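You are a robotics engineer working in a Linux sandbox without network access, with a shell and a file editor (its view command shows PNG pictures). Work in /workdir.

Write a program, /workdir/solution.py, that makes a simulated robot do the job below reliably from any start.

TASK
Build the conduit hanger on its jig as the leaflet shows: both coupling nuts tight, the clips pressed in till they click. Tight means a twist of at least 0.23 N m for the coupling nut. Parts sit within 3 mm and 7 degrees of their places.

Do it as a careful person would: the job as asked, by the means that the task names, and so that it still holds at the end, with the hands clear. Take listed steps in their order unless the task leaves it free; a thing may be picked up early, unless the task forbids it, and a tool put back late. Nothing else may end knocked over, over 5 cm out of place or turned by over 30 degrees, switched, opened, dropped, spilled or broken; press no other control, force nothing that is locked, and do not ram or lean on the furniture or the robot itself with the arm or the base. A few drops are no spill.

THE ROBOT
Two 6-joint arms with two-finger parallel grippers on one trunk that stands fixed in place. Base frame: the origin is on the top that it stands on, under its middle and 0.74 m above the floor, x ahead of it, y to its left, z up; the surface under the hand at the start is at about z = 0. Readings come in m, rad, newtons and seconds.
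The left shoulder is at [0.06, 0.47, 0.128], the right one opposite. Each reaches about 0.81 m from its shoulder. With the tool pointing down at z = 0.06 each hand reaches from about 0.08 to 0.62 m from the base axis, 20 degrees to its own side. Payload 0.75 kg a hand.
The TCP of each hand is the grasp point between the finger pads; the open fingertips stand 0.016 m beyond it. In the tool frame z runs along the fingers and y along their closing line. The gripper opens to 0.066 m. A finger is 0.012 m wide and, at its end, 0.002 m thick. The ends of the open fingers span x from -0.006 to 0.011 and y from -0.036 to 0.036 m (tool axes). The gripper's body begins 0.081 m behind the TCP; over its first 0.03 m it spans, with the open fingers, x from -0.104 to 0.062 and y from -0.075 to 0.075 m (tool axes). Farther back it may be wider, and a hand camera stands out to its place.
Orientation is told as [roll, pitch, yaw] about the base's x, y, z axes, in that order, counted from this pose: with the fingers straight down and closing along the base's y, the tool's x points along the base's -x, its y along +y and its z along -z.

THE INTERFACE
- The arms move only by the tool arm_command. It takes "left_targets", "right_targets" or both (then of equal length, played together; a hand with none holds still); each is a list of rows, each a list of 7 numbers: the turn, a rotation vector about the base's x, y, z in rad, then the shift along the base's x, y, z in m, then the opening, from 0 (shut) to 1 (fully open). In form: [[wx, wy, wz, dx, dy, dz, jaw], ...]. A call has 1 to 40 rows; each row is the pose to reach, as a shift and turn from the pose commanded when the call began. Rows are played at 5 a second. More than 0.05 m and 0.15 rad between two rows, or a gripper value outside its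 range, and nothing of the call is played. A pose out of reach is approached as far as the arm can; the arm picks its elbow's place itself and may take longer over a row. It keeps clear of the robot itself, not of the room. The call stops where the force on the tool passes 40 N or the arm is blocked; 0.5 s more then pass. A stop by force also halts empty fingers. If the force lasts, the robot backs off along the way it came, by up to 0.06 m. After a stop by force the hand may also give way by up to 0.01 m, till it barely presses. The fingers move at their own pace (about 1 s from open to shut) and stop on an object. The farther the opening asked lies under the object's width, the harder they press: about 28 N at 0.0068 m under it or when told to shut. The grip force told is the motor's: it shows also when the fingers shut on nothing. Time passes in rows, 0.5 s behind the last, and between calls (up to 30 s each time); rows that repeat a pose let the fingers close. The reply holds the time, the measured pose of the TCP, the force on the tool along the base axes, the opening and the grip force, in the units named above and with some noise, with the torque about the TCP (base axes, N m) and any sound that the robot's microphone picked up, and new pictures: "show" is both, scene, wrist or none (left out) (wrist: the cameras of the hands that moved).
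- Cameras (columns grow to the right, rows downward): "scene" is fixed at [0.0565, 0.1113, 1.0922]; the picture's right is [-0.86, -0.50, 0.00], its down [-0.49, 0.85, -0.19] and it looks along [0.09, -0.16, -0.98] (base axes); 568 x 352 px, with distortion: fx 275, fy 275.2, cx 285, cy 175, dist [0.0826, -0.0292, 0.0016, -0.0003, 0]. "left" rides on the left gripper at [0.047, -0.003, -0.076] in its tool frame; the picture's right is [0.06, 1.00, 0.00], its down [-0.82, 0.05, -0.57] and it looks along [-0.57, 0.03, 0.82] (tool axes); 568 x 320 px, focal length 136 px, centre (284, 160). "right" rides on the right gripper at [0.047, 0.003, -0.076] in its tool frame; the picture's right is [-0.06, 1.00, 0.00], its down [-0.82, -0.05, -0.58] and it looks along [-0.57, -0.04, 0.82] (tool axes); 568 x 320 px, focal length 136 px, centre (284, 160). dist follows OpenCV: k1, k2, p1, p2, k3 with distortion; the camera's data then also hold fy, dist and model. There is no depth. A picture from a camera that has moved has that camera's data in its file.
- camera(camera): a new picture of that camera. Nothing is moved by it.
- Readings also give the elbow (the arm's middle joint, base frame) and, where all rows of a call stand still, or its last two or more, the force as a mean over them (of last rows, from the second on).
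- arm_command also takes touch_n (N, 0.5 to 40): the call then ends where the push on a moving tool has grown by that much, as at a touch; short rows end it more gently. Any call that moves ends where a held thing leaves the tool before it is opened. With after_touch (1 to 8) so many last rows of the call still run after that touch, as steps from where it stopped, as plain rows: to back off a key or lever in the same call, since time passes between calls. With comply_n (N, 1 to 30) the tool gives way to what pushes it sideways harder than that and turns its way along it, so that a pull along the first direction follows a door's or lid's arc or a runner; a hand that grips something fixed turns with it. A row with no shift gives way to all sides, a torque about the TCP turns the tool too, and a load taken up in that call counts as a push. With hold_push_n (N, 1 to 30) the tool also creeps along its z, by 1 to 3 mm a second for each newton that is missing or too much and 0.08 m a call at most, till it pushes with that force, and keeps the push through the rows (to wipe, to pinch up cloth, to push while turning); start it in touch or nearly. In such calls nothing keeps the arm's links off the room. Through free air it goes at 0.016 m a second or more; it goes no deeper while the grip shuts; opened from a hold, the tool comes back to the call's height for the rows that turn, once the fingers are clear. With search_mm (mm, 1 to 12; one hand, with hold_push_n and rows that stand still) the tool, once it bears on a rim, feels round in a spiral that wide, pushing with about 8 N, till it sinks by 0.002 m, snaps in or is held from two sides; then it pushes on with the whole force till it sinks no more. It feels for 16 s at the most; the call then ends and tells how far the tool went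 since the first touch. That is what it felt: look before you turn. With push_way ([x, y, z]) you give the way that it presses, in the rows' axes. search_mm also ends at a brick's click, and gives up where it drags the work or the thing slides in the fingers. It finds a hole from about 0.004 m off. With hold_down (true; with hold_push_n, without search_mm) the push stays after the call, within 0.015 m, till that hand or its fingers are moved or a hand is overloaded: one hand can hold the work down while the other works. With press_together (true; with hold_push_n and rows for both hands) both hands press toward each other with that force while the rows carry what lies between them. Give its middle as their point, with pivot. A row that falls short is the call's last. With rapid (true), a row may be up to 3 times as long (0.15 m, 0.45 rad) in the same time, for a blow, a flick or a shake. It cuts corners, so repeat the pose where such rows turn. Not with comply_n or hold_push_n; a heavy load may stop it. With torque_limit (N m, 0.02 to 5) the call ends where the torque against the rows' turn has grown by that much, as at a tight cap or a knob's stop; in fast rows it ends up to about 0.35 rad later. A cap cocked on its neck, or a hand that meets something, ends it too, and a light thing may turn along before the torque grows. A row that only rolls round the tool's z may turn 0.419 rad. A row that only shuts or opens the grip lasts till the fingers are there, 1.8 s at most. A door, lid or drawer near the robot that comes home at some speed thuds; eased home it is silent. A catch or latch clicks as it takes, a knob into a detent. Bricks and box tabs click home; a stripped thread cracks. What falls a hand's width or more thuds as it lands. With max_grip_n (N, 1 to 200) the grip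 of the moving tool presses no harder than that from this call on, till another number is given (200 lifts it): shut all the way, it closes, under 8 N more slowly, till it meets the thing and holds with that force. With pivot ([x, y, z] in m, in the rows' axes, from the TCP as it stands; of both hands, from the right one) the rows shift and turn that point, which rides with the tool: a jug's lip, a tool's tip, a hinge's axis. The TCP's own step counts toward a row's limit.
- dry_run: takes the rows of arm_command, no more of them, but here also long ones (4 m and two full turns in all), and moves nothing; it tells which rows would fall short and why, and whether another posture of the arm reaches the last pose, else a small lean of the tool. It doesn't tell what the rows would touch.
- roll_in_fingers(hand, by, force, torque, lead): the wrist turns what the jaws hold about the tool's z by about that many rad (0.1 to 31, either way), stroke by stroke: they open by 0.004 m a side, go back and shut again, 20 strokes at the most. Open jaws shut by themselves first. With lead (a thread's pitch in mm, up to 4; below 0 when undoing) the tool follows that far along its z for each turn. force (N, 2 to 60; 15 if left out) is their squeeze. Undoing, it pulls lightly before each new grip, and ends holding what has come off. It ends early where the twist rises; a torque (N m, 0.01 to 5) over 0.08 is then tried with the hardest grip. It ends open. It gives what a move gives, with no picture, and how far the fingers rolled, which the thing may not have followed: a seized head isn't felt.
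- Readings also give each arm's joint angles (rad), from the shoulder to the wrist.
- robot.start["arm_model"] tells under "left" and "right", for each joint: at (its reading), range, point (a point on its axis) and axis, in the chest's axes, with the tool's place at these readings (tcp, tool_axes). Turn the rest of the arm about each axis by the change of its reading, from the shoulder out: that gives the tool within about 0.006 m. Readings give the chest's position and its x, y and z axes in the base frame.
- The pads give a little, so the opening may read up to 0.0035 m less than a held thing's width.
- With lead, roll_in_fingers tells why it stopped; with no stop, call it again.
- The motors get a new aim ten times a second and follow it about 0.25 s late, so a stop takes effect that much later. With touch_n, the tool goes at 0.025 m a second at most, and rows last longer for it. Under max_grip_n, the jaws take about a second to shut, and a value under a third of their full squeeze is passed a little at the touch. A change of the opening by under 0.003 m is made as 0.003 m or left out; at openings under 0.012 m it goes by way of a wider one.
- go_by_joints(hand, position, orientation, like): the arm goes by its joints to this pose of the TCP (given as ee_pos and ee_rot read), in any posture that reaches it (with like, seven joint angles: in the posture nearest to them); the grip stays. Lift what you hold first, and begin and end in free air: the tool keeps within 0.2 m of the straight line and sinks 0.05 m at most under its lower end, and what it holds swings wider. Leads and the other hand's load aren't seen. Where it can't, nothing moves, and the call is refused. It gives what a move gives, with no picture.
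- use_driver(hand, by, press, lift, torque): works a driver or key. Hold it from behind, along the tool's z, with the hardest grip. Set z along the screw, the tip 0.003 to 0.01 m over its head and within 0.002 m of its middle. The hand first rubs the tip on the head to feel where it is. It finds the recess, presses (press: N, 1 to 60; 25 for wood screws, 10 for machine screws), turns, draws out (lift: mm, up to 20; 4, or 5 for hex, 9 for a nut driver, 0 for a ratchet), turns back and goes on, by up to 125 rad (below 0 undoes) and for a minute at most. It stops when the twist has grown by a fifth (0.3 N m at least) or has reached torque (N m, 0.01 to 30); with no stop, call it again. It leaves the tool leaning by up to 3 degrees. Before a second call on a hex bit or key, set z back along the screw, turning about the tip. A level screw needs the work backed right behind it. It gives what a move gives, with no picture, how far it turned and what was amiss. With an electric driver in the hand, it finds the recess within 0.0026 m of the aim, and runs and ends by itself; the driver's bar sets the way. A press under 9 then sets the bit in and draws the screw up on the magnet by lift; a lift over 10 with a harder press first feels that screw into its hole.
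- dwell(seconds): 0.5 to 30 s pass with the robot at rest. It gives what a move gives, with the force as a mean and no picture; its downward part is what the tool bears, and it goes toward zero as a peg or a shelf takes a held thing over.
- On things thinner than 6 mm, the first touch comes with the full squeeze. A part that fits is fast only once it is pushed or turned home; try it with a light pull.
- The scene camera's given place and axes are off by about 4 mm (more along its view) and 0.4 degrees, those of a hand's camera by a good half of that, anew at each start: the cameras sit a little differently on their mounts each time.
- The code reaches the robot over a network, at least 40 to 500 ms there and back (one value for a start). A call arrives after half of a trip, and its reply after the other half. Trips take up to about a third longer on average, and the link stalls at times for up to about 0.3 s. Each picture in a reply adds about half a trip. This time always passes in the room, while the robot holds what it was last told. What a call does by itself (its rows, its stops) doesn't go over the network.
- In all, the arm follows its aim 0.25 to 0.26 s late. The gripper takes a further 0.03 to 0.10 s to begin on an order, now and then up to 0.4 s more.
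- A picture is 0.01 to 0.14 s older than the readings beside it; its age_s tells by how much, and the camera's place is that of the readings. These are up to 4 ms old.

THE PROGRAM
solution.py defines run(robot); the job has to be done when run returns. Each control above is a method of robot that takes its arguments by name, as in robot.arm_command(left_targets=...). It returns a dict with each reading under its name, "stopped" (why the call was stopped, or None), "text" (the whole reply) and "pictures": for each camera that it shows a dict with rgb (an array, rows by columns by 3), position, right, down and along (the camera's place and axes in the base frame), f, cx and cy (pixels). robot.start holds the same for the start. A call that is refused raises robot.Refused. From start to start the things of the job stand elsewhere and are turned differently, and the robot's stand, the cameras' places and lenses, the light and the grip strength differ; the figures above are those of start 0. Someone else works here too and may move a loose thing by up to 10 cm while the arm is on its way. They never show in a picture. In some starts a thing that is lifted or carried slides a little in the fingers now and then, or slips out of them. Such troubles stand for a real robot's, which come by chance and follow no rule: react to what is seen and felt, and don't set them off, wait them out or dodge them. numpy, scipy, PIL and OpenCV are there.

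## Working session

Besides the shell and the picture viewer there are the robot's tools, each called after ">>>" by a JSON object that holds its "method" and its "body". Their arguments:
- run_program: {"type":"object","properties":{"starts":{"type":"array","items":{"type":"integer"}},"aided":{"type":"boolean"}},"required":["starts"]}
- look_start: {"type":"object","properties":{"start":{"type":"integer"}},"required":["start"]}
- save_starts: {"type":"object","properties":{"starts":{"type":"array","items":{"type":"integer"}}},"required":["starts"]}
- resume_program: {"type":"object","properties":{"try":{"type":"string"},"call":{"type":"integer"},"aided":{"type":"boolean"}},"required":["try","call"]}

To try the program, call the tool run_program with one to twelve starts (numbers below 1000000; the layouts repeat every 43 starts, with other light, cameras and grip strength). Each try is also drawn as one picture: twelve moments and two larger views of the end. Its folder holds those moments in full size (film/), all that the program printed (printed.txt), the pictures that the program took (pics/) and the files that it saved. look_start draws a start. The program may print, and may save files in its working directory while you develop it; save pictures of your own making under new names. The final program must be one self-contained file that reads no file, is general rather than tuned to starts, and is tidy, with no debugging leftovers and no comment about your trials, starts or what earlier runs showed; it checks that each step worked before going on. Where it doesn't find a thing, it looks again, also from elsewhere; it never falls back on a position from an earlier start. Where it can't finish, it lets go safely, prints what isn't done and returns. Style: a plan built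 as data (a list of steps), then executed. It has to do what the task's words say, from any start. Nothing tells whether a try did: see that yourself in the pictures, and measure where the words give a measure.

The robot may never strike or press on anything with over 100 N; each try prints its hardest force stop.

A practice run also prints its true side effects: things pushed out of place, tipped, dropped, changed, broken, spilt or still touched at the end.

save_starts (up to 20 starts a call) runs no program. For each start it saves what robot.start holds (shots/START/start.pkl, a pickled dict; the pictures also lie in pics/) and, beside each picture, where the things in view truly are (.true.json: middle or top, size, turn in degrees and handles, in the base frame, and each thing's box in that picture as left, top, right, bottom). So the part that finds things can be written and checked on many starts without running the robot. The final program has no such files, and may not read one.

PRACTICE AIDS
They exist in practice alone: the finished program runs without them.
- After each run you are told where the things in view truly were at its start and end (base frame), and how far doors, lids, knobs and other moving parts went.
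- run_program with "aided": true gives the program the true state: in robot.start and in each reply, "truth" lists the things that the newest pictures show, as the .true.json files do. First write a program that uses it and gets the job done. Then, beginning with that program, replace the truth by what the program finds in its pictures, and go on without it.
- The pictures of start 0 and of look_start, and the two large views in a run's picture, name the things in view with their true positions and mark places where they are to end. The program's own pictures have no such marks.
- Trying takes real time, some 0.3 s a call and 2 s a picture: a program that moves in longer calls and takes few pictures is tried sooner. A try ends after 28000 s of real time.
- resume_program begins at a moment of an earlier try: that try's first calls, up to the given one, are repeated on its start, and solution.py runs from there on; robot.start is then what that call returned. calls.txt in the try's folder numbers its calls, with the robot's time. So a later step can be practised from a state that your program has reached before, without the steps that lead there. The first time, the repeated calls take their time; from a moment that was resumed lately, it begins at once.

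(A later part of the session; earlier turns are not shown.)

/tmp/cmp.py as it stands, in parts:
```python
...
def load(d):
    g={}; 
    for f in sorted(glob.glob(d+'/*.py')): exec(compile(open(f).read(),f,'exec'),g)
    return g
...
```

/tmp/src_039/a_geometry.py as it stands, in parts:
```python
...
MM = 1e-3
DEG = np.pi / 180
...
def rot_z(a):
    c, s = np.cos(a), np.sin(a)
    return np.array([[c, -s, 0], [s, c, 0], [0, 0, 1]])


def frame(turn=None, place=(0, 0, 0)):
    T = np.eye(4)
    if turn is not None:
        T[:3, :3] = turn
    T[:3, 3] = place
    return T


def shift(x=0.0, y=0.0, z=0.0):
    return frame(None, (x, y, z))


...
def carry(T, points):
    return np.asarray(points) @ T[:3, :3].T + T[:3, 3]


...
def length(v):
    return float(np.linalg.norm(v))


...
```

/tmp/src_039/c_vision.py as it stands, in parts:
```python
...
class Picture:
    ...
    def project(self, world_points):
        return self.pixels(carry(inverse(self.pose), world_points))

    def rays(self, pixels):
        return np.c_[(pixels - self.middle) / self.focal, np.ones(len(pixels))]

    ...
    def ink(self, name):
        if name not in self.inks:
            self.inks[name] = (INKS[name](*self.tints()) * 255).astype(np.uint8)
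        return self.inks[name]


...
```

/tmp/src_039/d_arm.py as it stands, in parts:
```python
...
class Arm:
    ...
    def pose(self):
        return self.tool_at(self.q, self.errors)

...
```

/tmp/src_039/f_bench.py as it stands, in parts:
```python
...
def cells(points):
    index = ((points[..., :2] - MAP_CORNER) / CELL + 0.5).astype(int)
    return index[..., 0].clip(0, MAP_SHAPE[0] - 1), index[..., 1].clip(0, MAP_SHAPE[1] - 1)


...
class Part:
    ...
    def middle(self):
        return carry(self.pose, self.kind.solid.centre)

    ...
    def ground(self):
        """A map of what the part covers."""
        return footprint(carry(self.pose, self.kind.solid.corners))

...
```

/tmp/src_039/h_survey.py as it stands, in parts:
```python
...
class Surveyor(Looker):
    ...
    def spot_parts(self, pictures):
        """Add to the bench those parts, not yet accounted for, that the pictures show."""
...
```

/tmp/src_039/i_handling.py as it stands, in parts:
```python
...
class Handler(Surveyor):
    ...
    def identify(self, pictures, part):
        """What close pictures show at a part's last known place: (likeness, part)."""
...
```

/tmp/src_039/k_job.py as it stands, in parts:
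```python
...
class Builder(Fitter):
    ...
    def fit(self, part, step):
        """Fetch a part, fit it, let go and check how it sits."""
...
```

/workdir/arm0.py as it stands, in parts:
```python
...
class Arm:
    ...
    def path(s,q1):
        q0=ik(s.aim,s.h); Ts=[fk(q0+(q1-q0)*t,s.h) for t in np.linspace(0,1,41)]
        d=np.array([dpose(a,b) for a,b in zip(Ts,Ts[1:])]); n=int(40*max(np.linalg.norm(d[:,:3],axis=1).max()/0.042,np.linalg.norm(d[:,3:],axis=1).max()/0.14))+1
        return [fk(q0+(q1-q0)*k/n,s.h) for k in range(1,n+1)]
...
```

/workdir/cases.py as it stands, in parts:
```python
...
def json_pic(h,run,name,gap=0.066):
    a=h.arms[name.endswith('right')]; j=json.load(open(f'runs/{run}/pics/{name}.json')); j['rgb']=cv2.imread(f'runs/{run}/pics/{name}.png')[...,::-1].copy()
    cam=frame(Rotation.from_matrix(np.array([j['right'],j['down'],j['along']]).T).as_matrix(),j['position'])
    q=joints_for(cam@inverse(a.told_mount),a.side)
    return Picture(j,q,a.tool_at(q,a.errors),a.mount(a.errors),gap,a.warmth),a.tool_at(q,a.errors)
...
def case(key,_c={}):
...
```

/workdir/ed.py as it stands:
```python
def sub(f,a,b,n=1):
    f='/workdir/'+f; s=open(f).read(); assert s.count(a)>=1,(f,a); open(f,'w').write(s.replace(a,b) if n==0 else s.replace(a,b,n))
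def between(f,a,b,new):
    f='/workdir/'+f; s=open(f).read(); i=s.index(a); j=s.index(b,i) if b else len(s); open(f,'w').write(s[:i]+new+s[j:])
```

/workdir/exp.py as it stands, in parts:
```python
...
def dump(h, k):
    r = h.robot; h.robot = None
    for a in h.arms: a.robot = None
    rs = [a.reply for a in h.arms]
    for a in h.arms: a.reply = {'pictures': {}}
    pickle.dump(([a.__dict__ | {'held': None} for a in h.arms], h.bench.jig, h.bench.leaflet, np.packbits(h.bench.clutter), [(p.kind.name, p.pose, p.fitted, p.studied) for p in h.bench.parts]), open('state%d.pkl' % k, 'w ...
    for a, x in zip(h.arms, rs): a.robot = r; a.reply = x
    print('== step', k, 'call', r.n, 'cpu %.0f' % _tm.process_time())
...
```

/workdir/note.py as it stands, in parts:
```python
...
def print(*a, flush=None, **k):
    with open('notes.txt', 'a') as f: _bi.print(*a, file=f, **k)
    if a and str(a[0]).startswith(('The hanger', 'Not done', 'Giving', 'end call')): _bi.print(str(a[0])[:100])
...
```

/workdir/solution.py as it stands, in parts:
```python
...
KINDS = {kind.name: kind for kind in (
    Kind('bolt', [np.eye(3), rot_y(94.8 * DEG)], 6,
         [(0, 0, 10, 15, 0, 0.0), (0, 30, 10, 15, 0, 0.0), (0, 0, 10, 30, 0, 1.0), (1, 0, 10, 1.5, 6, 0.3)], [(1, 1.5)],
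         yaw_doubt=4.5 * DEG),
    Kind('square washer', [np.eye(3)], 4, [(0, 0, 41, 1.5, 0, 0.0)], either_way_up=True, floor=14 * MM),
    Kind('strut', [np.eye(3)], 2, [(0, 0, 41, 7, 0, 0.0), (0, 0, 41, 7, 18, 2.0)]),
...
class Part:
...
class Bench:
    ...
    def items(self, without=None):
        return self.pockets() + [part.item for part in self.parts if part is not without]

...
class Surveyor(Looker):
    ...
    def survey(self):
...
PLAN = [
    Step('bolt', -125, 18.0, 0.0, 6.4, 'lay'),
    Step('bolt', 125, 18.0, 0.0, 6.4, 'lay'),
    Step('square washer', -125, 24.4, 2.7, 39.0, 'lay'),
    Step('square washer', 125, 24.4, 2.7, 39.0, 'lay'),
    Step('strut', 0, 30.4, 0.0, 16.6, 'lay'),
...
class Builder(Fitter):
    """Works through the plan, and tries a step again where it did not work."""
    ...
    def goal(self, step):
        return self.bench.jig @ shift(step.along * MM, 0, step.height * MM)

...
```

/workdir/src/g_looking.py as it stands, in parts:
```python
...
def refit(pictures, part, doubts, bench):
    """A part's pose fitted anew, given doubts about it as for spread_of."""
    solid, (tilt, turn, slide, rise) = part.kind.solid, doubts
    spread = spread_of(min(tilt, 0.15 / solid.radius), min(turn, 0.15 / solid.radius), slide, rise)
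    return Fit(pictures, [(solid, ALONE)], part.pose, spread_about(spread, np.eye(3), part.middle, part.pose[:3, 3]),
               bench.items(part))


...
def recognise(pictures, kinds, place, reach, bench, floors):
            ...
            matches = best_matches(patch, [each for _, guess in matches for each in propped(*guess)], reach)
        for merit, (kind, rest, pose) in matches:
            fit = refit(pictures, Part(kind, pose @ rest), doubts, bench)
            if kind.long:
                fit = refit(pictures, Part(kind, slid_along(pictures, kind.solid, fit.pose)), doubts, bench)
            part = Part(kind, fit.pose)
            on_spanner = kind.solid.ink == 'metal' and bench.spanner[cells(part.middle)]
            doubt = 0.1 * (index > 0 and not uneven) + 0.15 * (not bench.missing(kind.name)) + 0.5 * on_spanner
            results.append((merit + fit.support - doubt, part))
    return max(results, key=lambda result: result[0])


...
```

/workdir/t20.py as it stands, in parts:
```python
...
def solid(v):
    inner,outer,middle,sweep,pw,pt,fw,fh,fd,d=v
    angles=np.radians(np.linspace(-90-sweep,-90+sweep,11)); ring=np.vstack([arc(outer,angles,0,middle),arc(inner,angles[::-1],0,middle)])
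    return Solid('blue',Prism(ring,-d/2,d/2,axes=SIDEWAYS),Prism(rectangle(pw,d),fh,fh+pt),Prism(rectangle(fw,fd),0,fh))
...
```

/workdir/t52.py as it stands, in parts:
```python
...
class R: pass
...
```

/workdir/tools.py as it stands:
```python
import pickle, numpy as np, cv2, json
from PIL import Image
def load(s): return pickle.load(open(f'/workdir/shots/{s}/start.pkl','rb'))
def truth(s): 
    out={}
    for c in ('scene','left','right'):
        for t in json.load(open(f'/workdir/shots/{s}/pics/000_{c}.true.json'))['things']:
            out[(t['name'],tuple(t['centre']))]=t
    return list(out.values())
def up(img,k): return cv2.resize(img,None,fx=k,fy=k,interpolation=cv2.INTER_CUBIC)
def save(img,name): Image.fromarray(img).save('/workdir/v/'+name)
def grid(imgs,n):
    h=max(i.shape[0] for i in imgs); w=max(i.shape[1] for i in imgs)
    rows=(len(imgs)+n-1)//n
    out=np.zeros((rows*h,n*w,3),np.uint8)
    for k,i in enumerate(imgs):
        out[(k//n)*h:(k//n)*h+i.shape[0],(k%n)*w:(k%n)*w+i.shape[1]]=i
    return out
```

View /workdir/runs/040_start155/film.png

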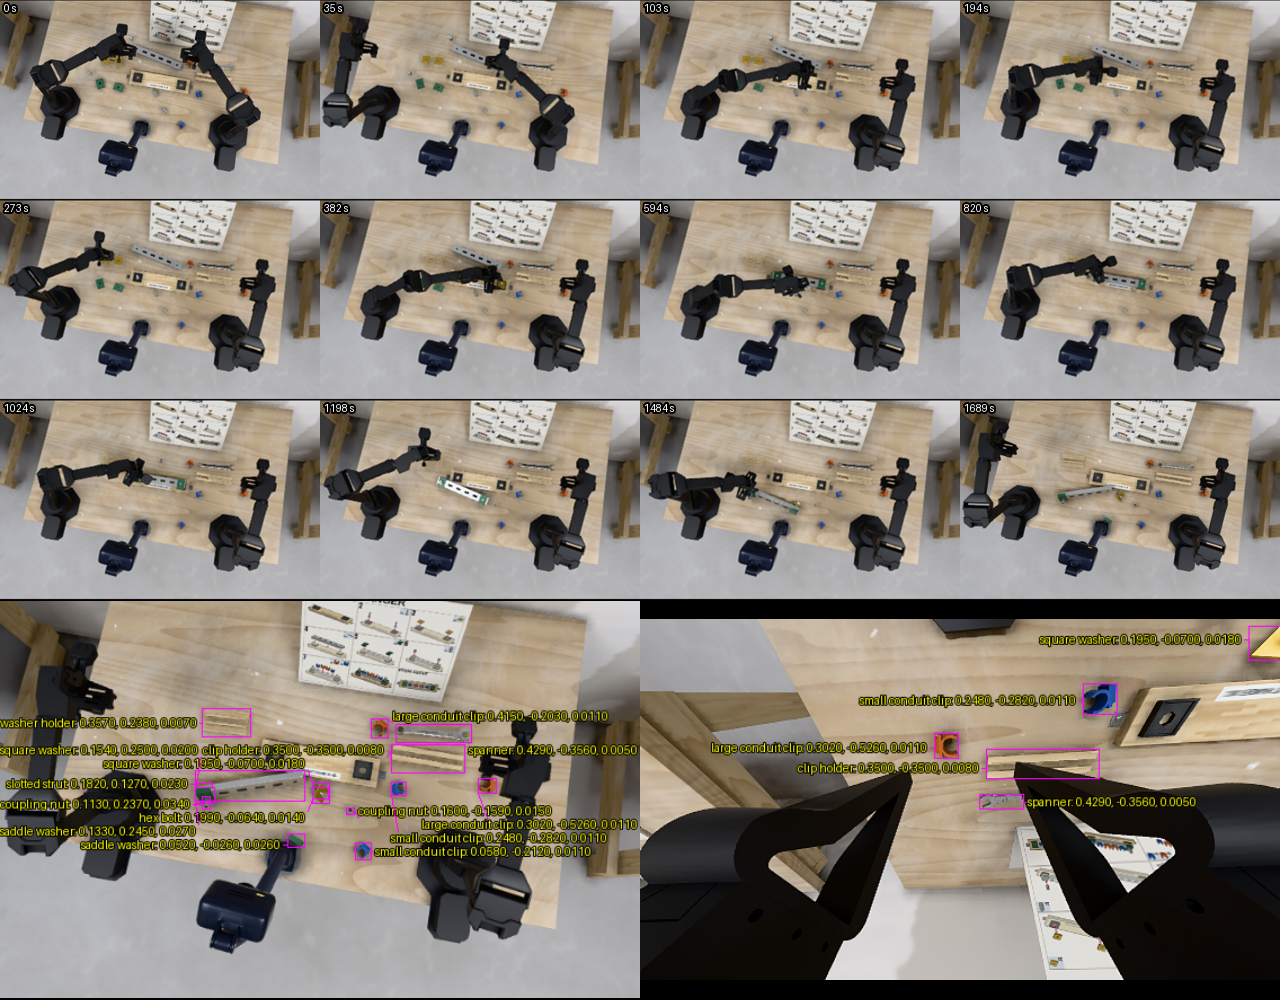

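```bash
cd /workdir; python - <<'EOF'
import glob,cv2,numpy as np,json
ims=[]
for s in '373 375 376 378 383 393 395 396 397 398 401 402 405 406 407 414 415 416 417 423 425'.split():
    f=glob.glob('runs/040_start155/pics/%s_*.png'%s)[0]
    im=cv2.imread(f); cv2.putText(im,f[-13:-4],(5,25),0,0.8,(0,255,255),2); ims.append(im)
    j=json.load(open(f[:-3]+'json')); print(f[-13:-4],j.get('position'))
cv2.imwrite('/tmp/s155.png',np.vstack([np.hstack(ims[i:i+3]) for i in range(0,21,3)]))
EOF
```

```text
/373_left [0.2527, 0.1135, 0.2133]
375_right [0.1662, -0.1095, 0.1488]
376_right [0.1135, -0.1798, 0.1516]
/378_left [0.1445, -0.0707, 0.1469]
/383_left [0.4264, -0.0132, 0.0538]
/393_left [0.4471, 0.0097, 0.0696]
395_right [0.3477, -0.0822, 0.1543]
396_right [0.3725, -0.0965, 0.1546]
397_right [0.3615, -0.1978, 0.1375]
398_right [0.283, -0.1633, 0.2263]
401_right [0.3511, -0.1819, 0.1705]
402_right [0.2496, -0.1872, 0.1801]
/405_left [0.2407, 0.0749, 0.1827]
/406_left [0.2974, 0.1507, 0.1577]
/407_left [0.2141, 0.1239, 0.1916]
/414_left [0.2169, 0.1284, 0.1911]
/415_left [0.2049, 0.1208, 0.1905]
/416_left [0.3016, 0.0887, 0.2005]
/417_left [0.2851, 0.0653, 0.1803]
/423_left [0.286, 0.065, 0.1794]
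425_right [0.3231, -0.1782, 0.188]
```

View /tmp/s155.png

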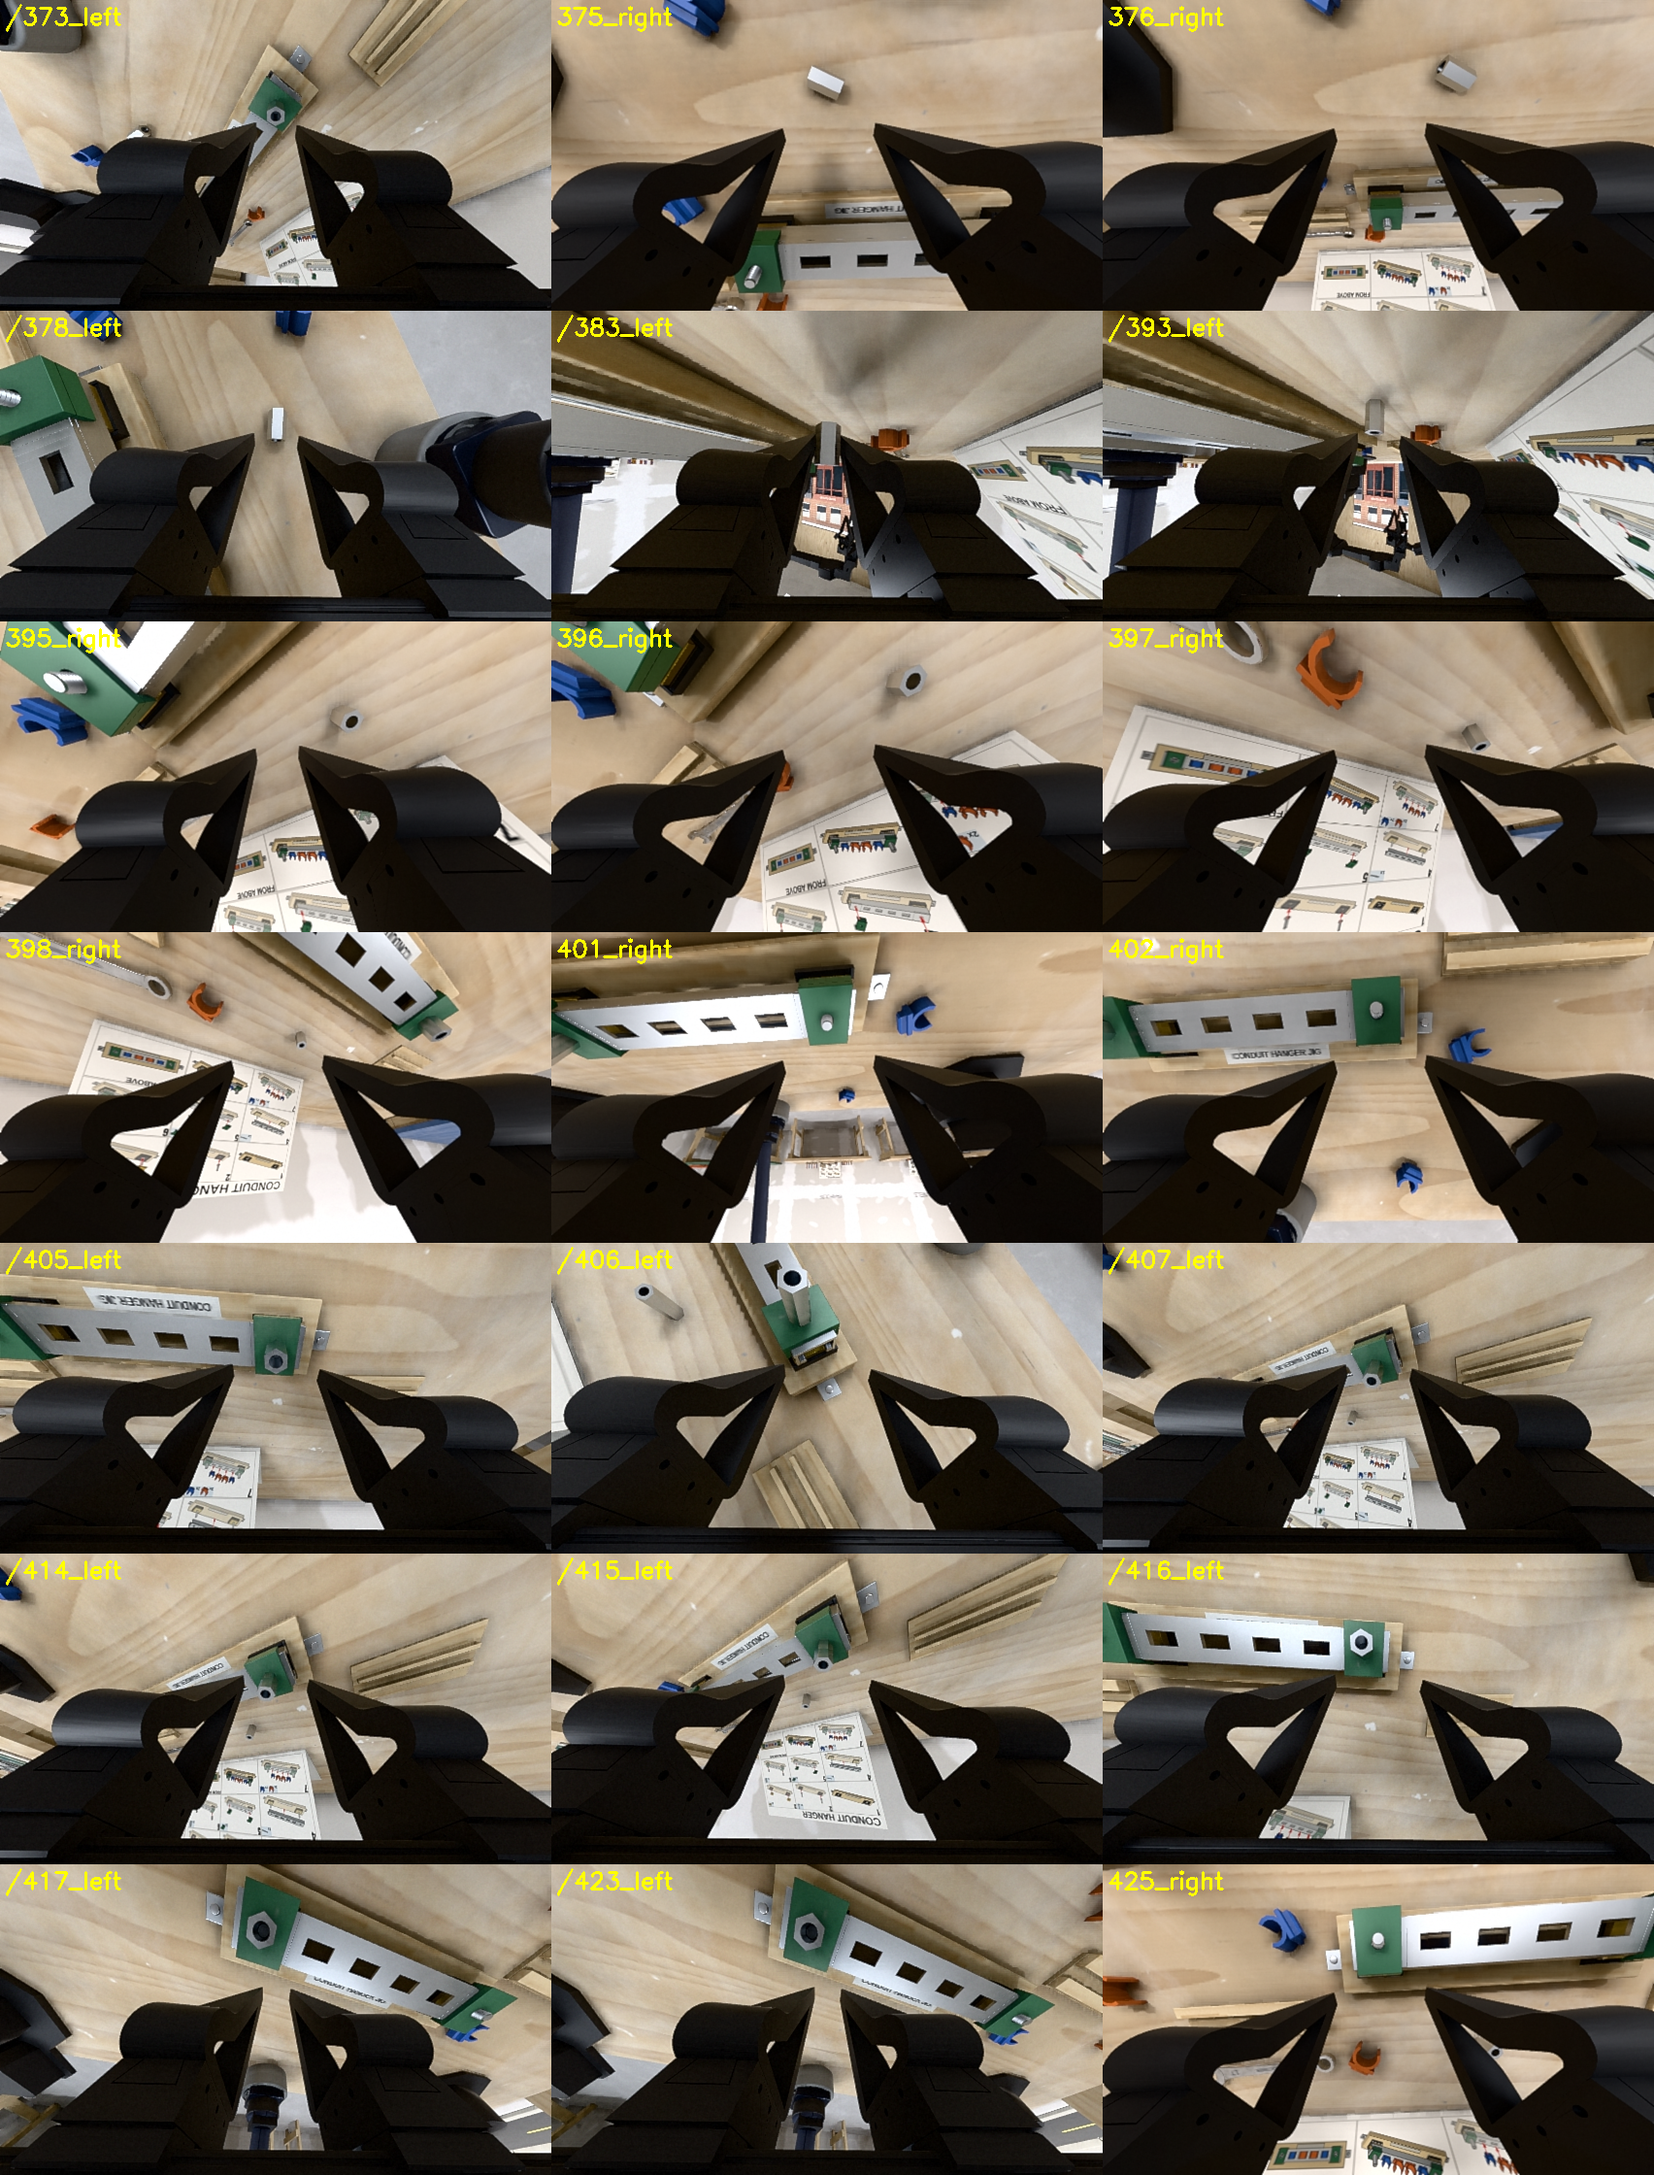

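>>> {"method": "save_starts", "body": {"starts": [155]}}

```text
shots/155: start.pkl, pics/000_scene.true.json, pics/000_right.true.json, pics/000_left.true.json
```

```bash
cd /workdir; cat > t100.py <<'EOF'
from cases import *
import dev
run='040_start155'
r=R(); r.start=pickle.load(open('shots/155/start.pkl','rb'))
h=Builder(r)
names=[os.path.basename(f)[:-4] for f in sorted(glob.glob(f'runs/{run}/pics/*.png'))]
L=[n for n in names if n.endswith('left') and 0<int(n[:3])<=58]; Rr=[n for n in names if n.endswith('right') and 0<int(n[:3])<=58]
P=lambda n,gap=0.066:json_pic(h,run,n,gap)[0]
h.sweep=lambda arm,moved:[P(n) for n in (L if arm.side=='left' else Rr)[:10]]
h.close_views=lambda arm:(P(n) for n in (L if arm.side=='left' else Rr)[10:])
for a in h.arms: a.anchor=lambda:None
h.survey()
h.bench.parts=[p for p in h.bench.parts if 'clip' in p.kind.name]
for s in PLAN[:8]: p=Part(KINDS[s.part],h.goal(s)); p.fitted=True; h.bench.parts.append(p)
def strip(b): return dict(b.__dict__,parts=[dict(p.__dict__,kind=p.kind.name) for p in b.parts])
C={}
for key,ns in dict(a=[('393_left',.031),('395_right',.031)],b=[('396_right',.066),('397_right',.066)],c=[(n,.066) for n in('398_right','399_right','400_right')],d=[(n,.066) for n in ('405_left','406_left')],e=[(n,.066) for n in ('415_left','416_left')]).items():
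    C[key]=(strip(h.bench),[P(*n).__dict__ for n in ns],[])
pickle.dump(C,open('/tmp/c155.pkl','wb'))
EOF
(time python t100.py) 2>&1 | tail -8 | cut -c1-200; sed -n '/^class Bench/,/^def /p' solution.py
```

```text
 spot coupling nut 0.33 0.00 [102 149 8.2]
 spot bolt 0.46 0.30 [-55 -392 6.5]
holder 0.28 [350 -350]
spanner 0.51 [428 -354]

real	1m36.057s
user	1m28.725s
sys	0m1.843s
class Bench:
    """What is known of the table: the jig, the parts, the leaflet and where other things lie."""

    def __init__(self):
        self.jig, self.parts, self.leaflet, self.label = None, [], None, None
        self.tall = np.zeros(MAP_SHAPE, np.float32)
        self.clutter, self.holder, self.spanner, self.misleading = np.zeros((4, *MAP_SHAPE), bool)

    def missing(self, name):
        return max(0, STOCK[name] - sum(part.kind.name == name for part in self.parts))

    def board(self):
        return [] if self.jig is None else [(BOARD, self.jig)] + [(TAB, self.jig @ shift(x * MM)) for x in (-182, 182)]

    def pockets(self):
        return [] if self.jig is None else [(POCKET, self.jig @ shift(x)) for x in (-HALF_SPAN, HALF_SPAN)]

    def fitted(self):
        return [part.item for part in self.parts if part.fitted]

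    def items(self, without=None):
        return self.pockets() + [part.item for part in self.parts if part is not without]

    def known_things(self, ink=None):
        """All things, or those that might show an ink."""
        items = [item for item in self.items() if ink in (None, item[0].ink)]
        return items + self.board()[1:] + [(LABEL, self.label), (LEAFLET, self.leaflet)] + OWN_BODY

    def sifted(self, pictures, ink):
        """The pictures without the known things that might be taken for a part of this ink."""
        return [picture.without(self.known_things(ink), self.pockets() * (ink == 'metal')) for picture in pictures]

    @property
    def raised(self):
        """A map of the jig's board."""
        return footprint(carry(self.jig, BOARD.corners))

    def floors(self, place, likely):
        """The heights that a part at a place may rest on, beginning with some likely ones."""
        if self.raised[cells(place)]:
            likely = [height for height in likely if height > BOARD_TOP] + [BOARD_TOP, TRAY_FLOOR - MM, WASHER_TOP]
        return likely + [float(Relief(self).tight[cells(place)])]

    def mind_ground(self, part):
        """Remember that something unknown lies under a part."""
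        self.clutter |= widened(np.uint8(part.ground), 15 * MM) > 0

    def stand_leaflet(self, pose):
        """The leaflet stands like a tent, with its ridge along the y of its pose."""
        across, along = np.moveaxis(abs((PLACES - pose[:2, 3]) @ pose[:2, :2]), -1, 0) / MM
        heights = LEAFLET_HEIGHT * MM * (1 - across / (LEAFLET_DEPTH / 2)) * (along < LEAFLET_WIDTH / 2)
        self.leaflet, self.tall = pose, widened(heights.clip(0).astype(np.float32), 14 * MM)

    def free_spots(self, relief, count=9):
        """The barest places in the middle of the table, spread out."""
        taken = (relief.tight > 0) | self.clutter
        distance = ndimage.distance_transform_edt(~taken) * CELL
        spots = spread_over((0.16, 0.46, 16), (-0.34, 0.34, 35))
        merit, chosen = np.minimum(distance[cells(spots)], 0.07) - 0.06 * abs(spots[:, 1]), []
        for _ in range(count):
            chosen.append(spots[merit.argmax()])
            merit[np.linalg.norm(spots - chosen[-1], axis=1) < 0.09] = -1
        return chosen


# ---------------------------------------------------------------- which postures the arms can take

def body_room(side, tools, q, gaps):
```

```bash
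cd /workdir; cat > t101.py <<'EOF'
from cases import *
C=pickle.load(open('/tmp/c155.pkl','rb')); k=KINDS['coupling nut']
h,ps,_=case('b',C)
# place of the nut from the pixel of its top
pts=[]
for p,uv in zip(ps,[(372,60),(386,126)]):
    d=p.pose[:3,:3]@p.rays(np.array([uv]))[0]; pts.append(p.pose[:3,3]+d*(0.03-p.pose[2,3])/d[2])
print(np.array(pts)*1e3); place=np.mean(pts,0)*[1,1,0]
part=Part(k,frame(None,place)@k.rests[0])
for yaw in (0,20,40):
    f=refit(ps,Part(k,frame(rot_z(yaw*DEG),place)@k.rests[0]),(0.3,7,2,1),h.bench); print(yaw,f.support,f.count,f.pose[:3,3]*1e3)
print('identify',h.identify(ps,part)[0])
ims=[]
for p in ps+case('c',C)[1]:
    c=p.project(place+[0,0,.015]).round().astype(int); x=int(np.clip(c[0]-40,0,488)); y=int(np.clip(c[1]-40,0,240))
    ims+=[up(p.rgb[y:y+80,x:x+80],4),up(np.dstack([p.ink('metal')]*3)[y:y+80,x:x+80],4)]
save(grid(ims,4),'a.png')
h,ps,_=case('c',C); n=len(h.bench.parts); h.spot_parts(ps); print([(p.kind.name,p.middle*1e3) for p in h.bench.parts[n:]])
if h.bench.parts[n:]:
    part=h.bench.parts[n]
    for key in 'de':
        h,ps,_=case(key,C); l,f=h.identify(ps,part); print(l,f.middle*1e3,h.goal(PLAN[7])[:3,3]*1e3); part=f
EOF
time python t101.py 2>&1 | cut -c1-200; grep -n "def save" -A4 tools.py
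```

```text
[[402 -38 30]
 [401 -45 30]]
0 0.6498461286848338 201 [402 -39 1.2]
20 0.5275537495513244 202 [402 -39 1.1]
40 0.6331830080922586 192 [402 -39 1.2]
 study coupling nut rest 0 1.10 [65 66 66] [0.3 0.8 -0.2 -0.1 -0.1 0.2] [402 -39 16] [0.8 3.0 1.1]
identify 1.0976244876258643
 spot coupling nut 0.36 0.00 [377 72 8.4]
 spot coupling nut 0.26 0.30 [-50 75 8.3]
 spot coupling nut 0.43 0.30 [-51 -80 8.7]
 spot coupling nut 0.33 0.00 [112 125 8.4]
 spot coupling nut 0.09 0.30 [420 -283 7.5]
 spot coupling nut 0.43 0.30 [47 -198 8.3]
[]
11:def save(img,name): Image.fromarray(img).save('/workdir/v/'+name)
12-def grid(imgs,n):
13-    h=max(i.shape[0] for i in imgs); w=max(i.shape[1] for i in imgs)
14-    rows=(len(imgs)+n-1)//n
15-    out=np.zeros((rows*h,n*w,3),np.uint8)
real	0m9.336s
user	0m8.305s
sys	0m0.474s
```

```bash
cd /workdir; cat > t102.py <<'EOF'
from cases import *
C=pickle.load(open('/tmp/c155.pkl','rb')); k=KINDS['coupling nut']
for key in 'de':
    for off in ((0,0),(10,0),(-10,8)):
        h,ps,_=case(key,C); g=h.goal(PLAN[7]); part=Part(k,shift(off[0]*MM,off[1]*MM)@g)
        l,f=h.identify(ps,part); print(key,off,'%.2f'%l,f.kind.name,(f.middle-carry(g,k.solid.centre))*1e3)
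h,ps,_=case('b',C); print('true nut %.2f'%h.identify(ps,Part(k,frame(None,[.402,-.041,0])@k.rests[0]))[0])
EOF
python t102.py 2>&1 | grep -v "^ study" | cut -c1-200
python - <<'EOF'
from ed import *
sub('src/f_bench.py','''    def items(self, without=None):''','''    def repeats(self, part):
        """Whether a find is merely a fitted part seen again."""
        return any(other.fitted and other.kind is part.kind and length((other.middle - part.middle)[:2]) < 22 * MM
                   for other in self.parts)

    def items(self, without=None):''')
sub('src/g_looking.py',"results.append((merit + fit.support - doubt, part))","results.append((merit + fit.support - doubt - bench.repeats(part), part))")
EOF
echo after; python t102.py 2>&1 | grep -v "^ study" | cut -c1-200
```

```text
d (0, 0) 1.13 coupling nut [-15 6.7 -11]
d (10, 0) 0.58 bolt [2.4 5.2 -10]
d (-10, 8) 1.01 coupling nut [-12 15 -2.1]
e (0, 0) 0.65 coupling nut [-17 -18 -34]
e (10, 0) 0.47 bolt [3.1 -13 -3.3]
e (-10, 8) 0.82 coupling nut [-15 -2.5 -6.6]
true nut 1.10
after
d (0, 0) 0.13 coupling nut [-15 6.7 -11]
d (10, 0) 0.21 coupling nut [17 -14 -28]
d (-10, 8) 0.44 coupling nut [-22 9.9 -32]
e (0, 0) 0.65 coupling nut [-17 -18 -34]
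e (10, 0) 0.23 coupling nut [20 13 -26]
e (-10, 8) 0.90 coupling nut [-22 -7.5 -29]
true nut 1.10
```

```bash
cd /workdir; python - <<'EOF'
from ed import *
between('src/f_bench.py','    def repeats(self, part):','    def items(self, without=None):','''    def rules_out(self, part):
        """Whether a find is a fitted part seen again, or lies under one; only a bolt may stand up through a part."""
        for other in self.parts:
            again = other.kind is part.kind and length((other.middle - part.middle)[:2]) < 22 * MM
            over = other.kind.name != 'bolt' and other.middle[2] > part.middle[2] and other.ground[cells(part.middle)]
            if other.fitted and (again or over):
                return True
        return False

''')
sub('src/g_looking.py',"bench.repeats(part)","bench.rules_out(part)")
EOF
(timeout 100 python t93.py s116 s118 s114 b118 b121 b117 b119 2>&1 | grep -v "^ spot" | cut -c1-170 > /tmp/o93.txt &); python t102.py 2>&1 | grep -v "^ study" | cut -c1-200
cat > t103.py <<'EOF'
from cases import *
C=pickle.load(open('/tmp/c155.pkl','rb')); h,_,_=case('d',C); b=h.bench
# a part that has fallen into its own seat must never be ruled out
for i,s in enumerate(PLAN):
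    b.parts=[]
    for e in PLAN[:i]: p=Part(KINDS[e.part],h.goal(e)); p.fitted=True; b.parts.append(p)
    print(s.part,b.rules_out(Part(KINDS[s.part],h.goal(s))),end='; ')
EOF
python t103.py; echo; sleep 15; cat /tmp/o93.txt; python mk.py final; awk 'length>120' solution.py; python -c "import solution"; diff /tmp/final_039.py solution.py
```

```text
d (0, 0) 0.13 coupling nut [-15 6.7 -11]
d (10, 0) -0.42 bolt [2.4 5.2 -10]
d (-10, 8) 0.24 bolt [-27 -3.4 -32]
e (0, 0) -0.35 coupling nut [-17 -18 -34]
e (10, 0) 0.05 bolt [36 20 -25]
e (-10, 8) 0.38 coupling nut [-27 -15 -36]
true nut 1.10
bolt False; bolt False; square washer False; square washer False; strut False; saddle washer False; saddle washer False; coupling nut False; coupling nut False; small clip False; large clip False; large clip False; small clip False; 
2343 lines
1064a1065,1073
>     def rules_out(self, part):
>         """Whether a find is a fitted part seen again, or lies under one; only a bolt may stand up through a part."""
>         for other in self.parts:
>             again = other.kind is part.kind and length((other.middle - part.middle)[:2]) < 22 * MM
>             over = other.kind.name != 'bolt' and other.middle[2] > part.middle[2] and other.ground[cells(part.middle)]
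>             if other.fitted and (again or over):
>                 return True
>         return False
> 
1369c1378
<             results.append((merit + fit.support - doubt, part))
---
>             results.append((merit + fit.support - doubt - bench.rules_out(part), part))
```

```bash
cd /workdir; for i in $(seq 60); do pgrep -f t93.py >/dev/null || break; sleep 1; done; cat /tmp/o93.txt; cp solution.py /tmp/final_041.py; cp -r src /tmp/src_041
```

```text
## s116 [(279, 50, 50, 89.0, 4)]
   -> [('strut', array([279, 49, 51]))] 10.2s
## s118 [(280, 50, 41, -90.0, 0)]
   -> [('strut', array([280, 50, 41]))] 9.1s
## s114 [(267, 101, 29, 133.0, 0)]
   -> [('strut', array([267, 101, 29]))] 8.1s
## b118 [(280, 175, 42, 151.0, 0), (289, -91, 31, 23.0, 79)]
   -> [('bolt', array([288, -90, 30]))] 4.2s
## b121 [(117, 72, 24, 55.0, 0), (308, 15, 25, 20.0, 95)]
   -> [('bolt', array([307, 15, 25]))] 6.3s
spanner 0.37 [436 -326]
## b117 [(388, 178, 24, 22.0, 0), (404, 388, 24, -142.0, 0)]
   -> [] 5.1s
## b119 [(162, 168, 32, -91.0, 90), (378, 72, 24, -20.0, 0)]
   -> [('bolt', array([162, 168, 33]))] 7.4s
```

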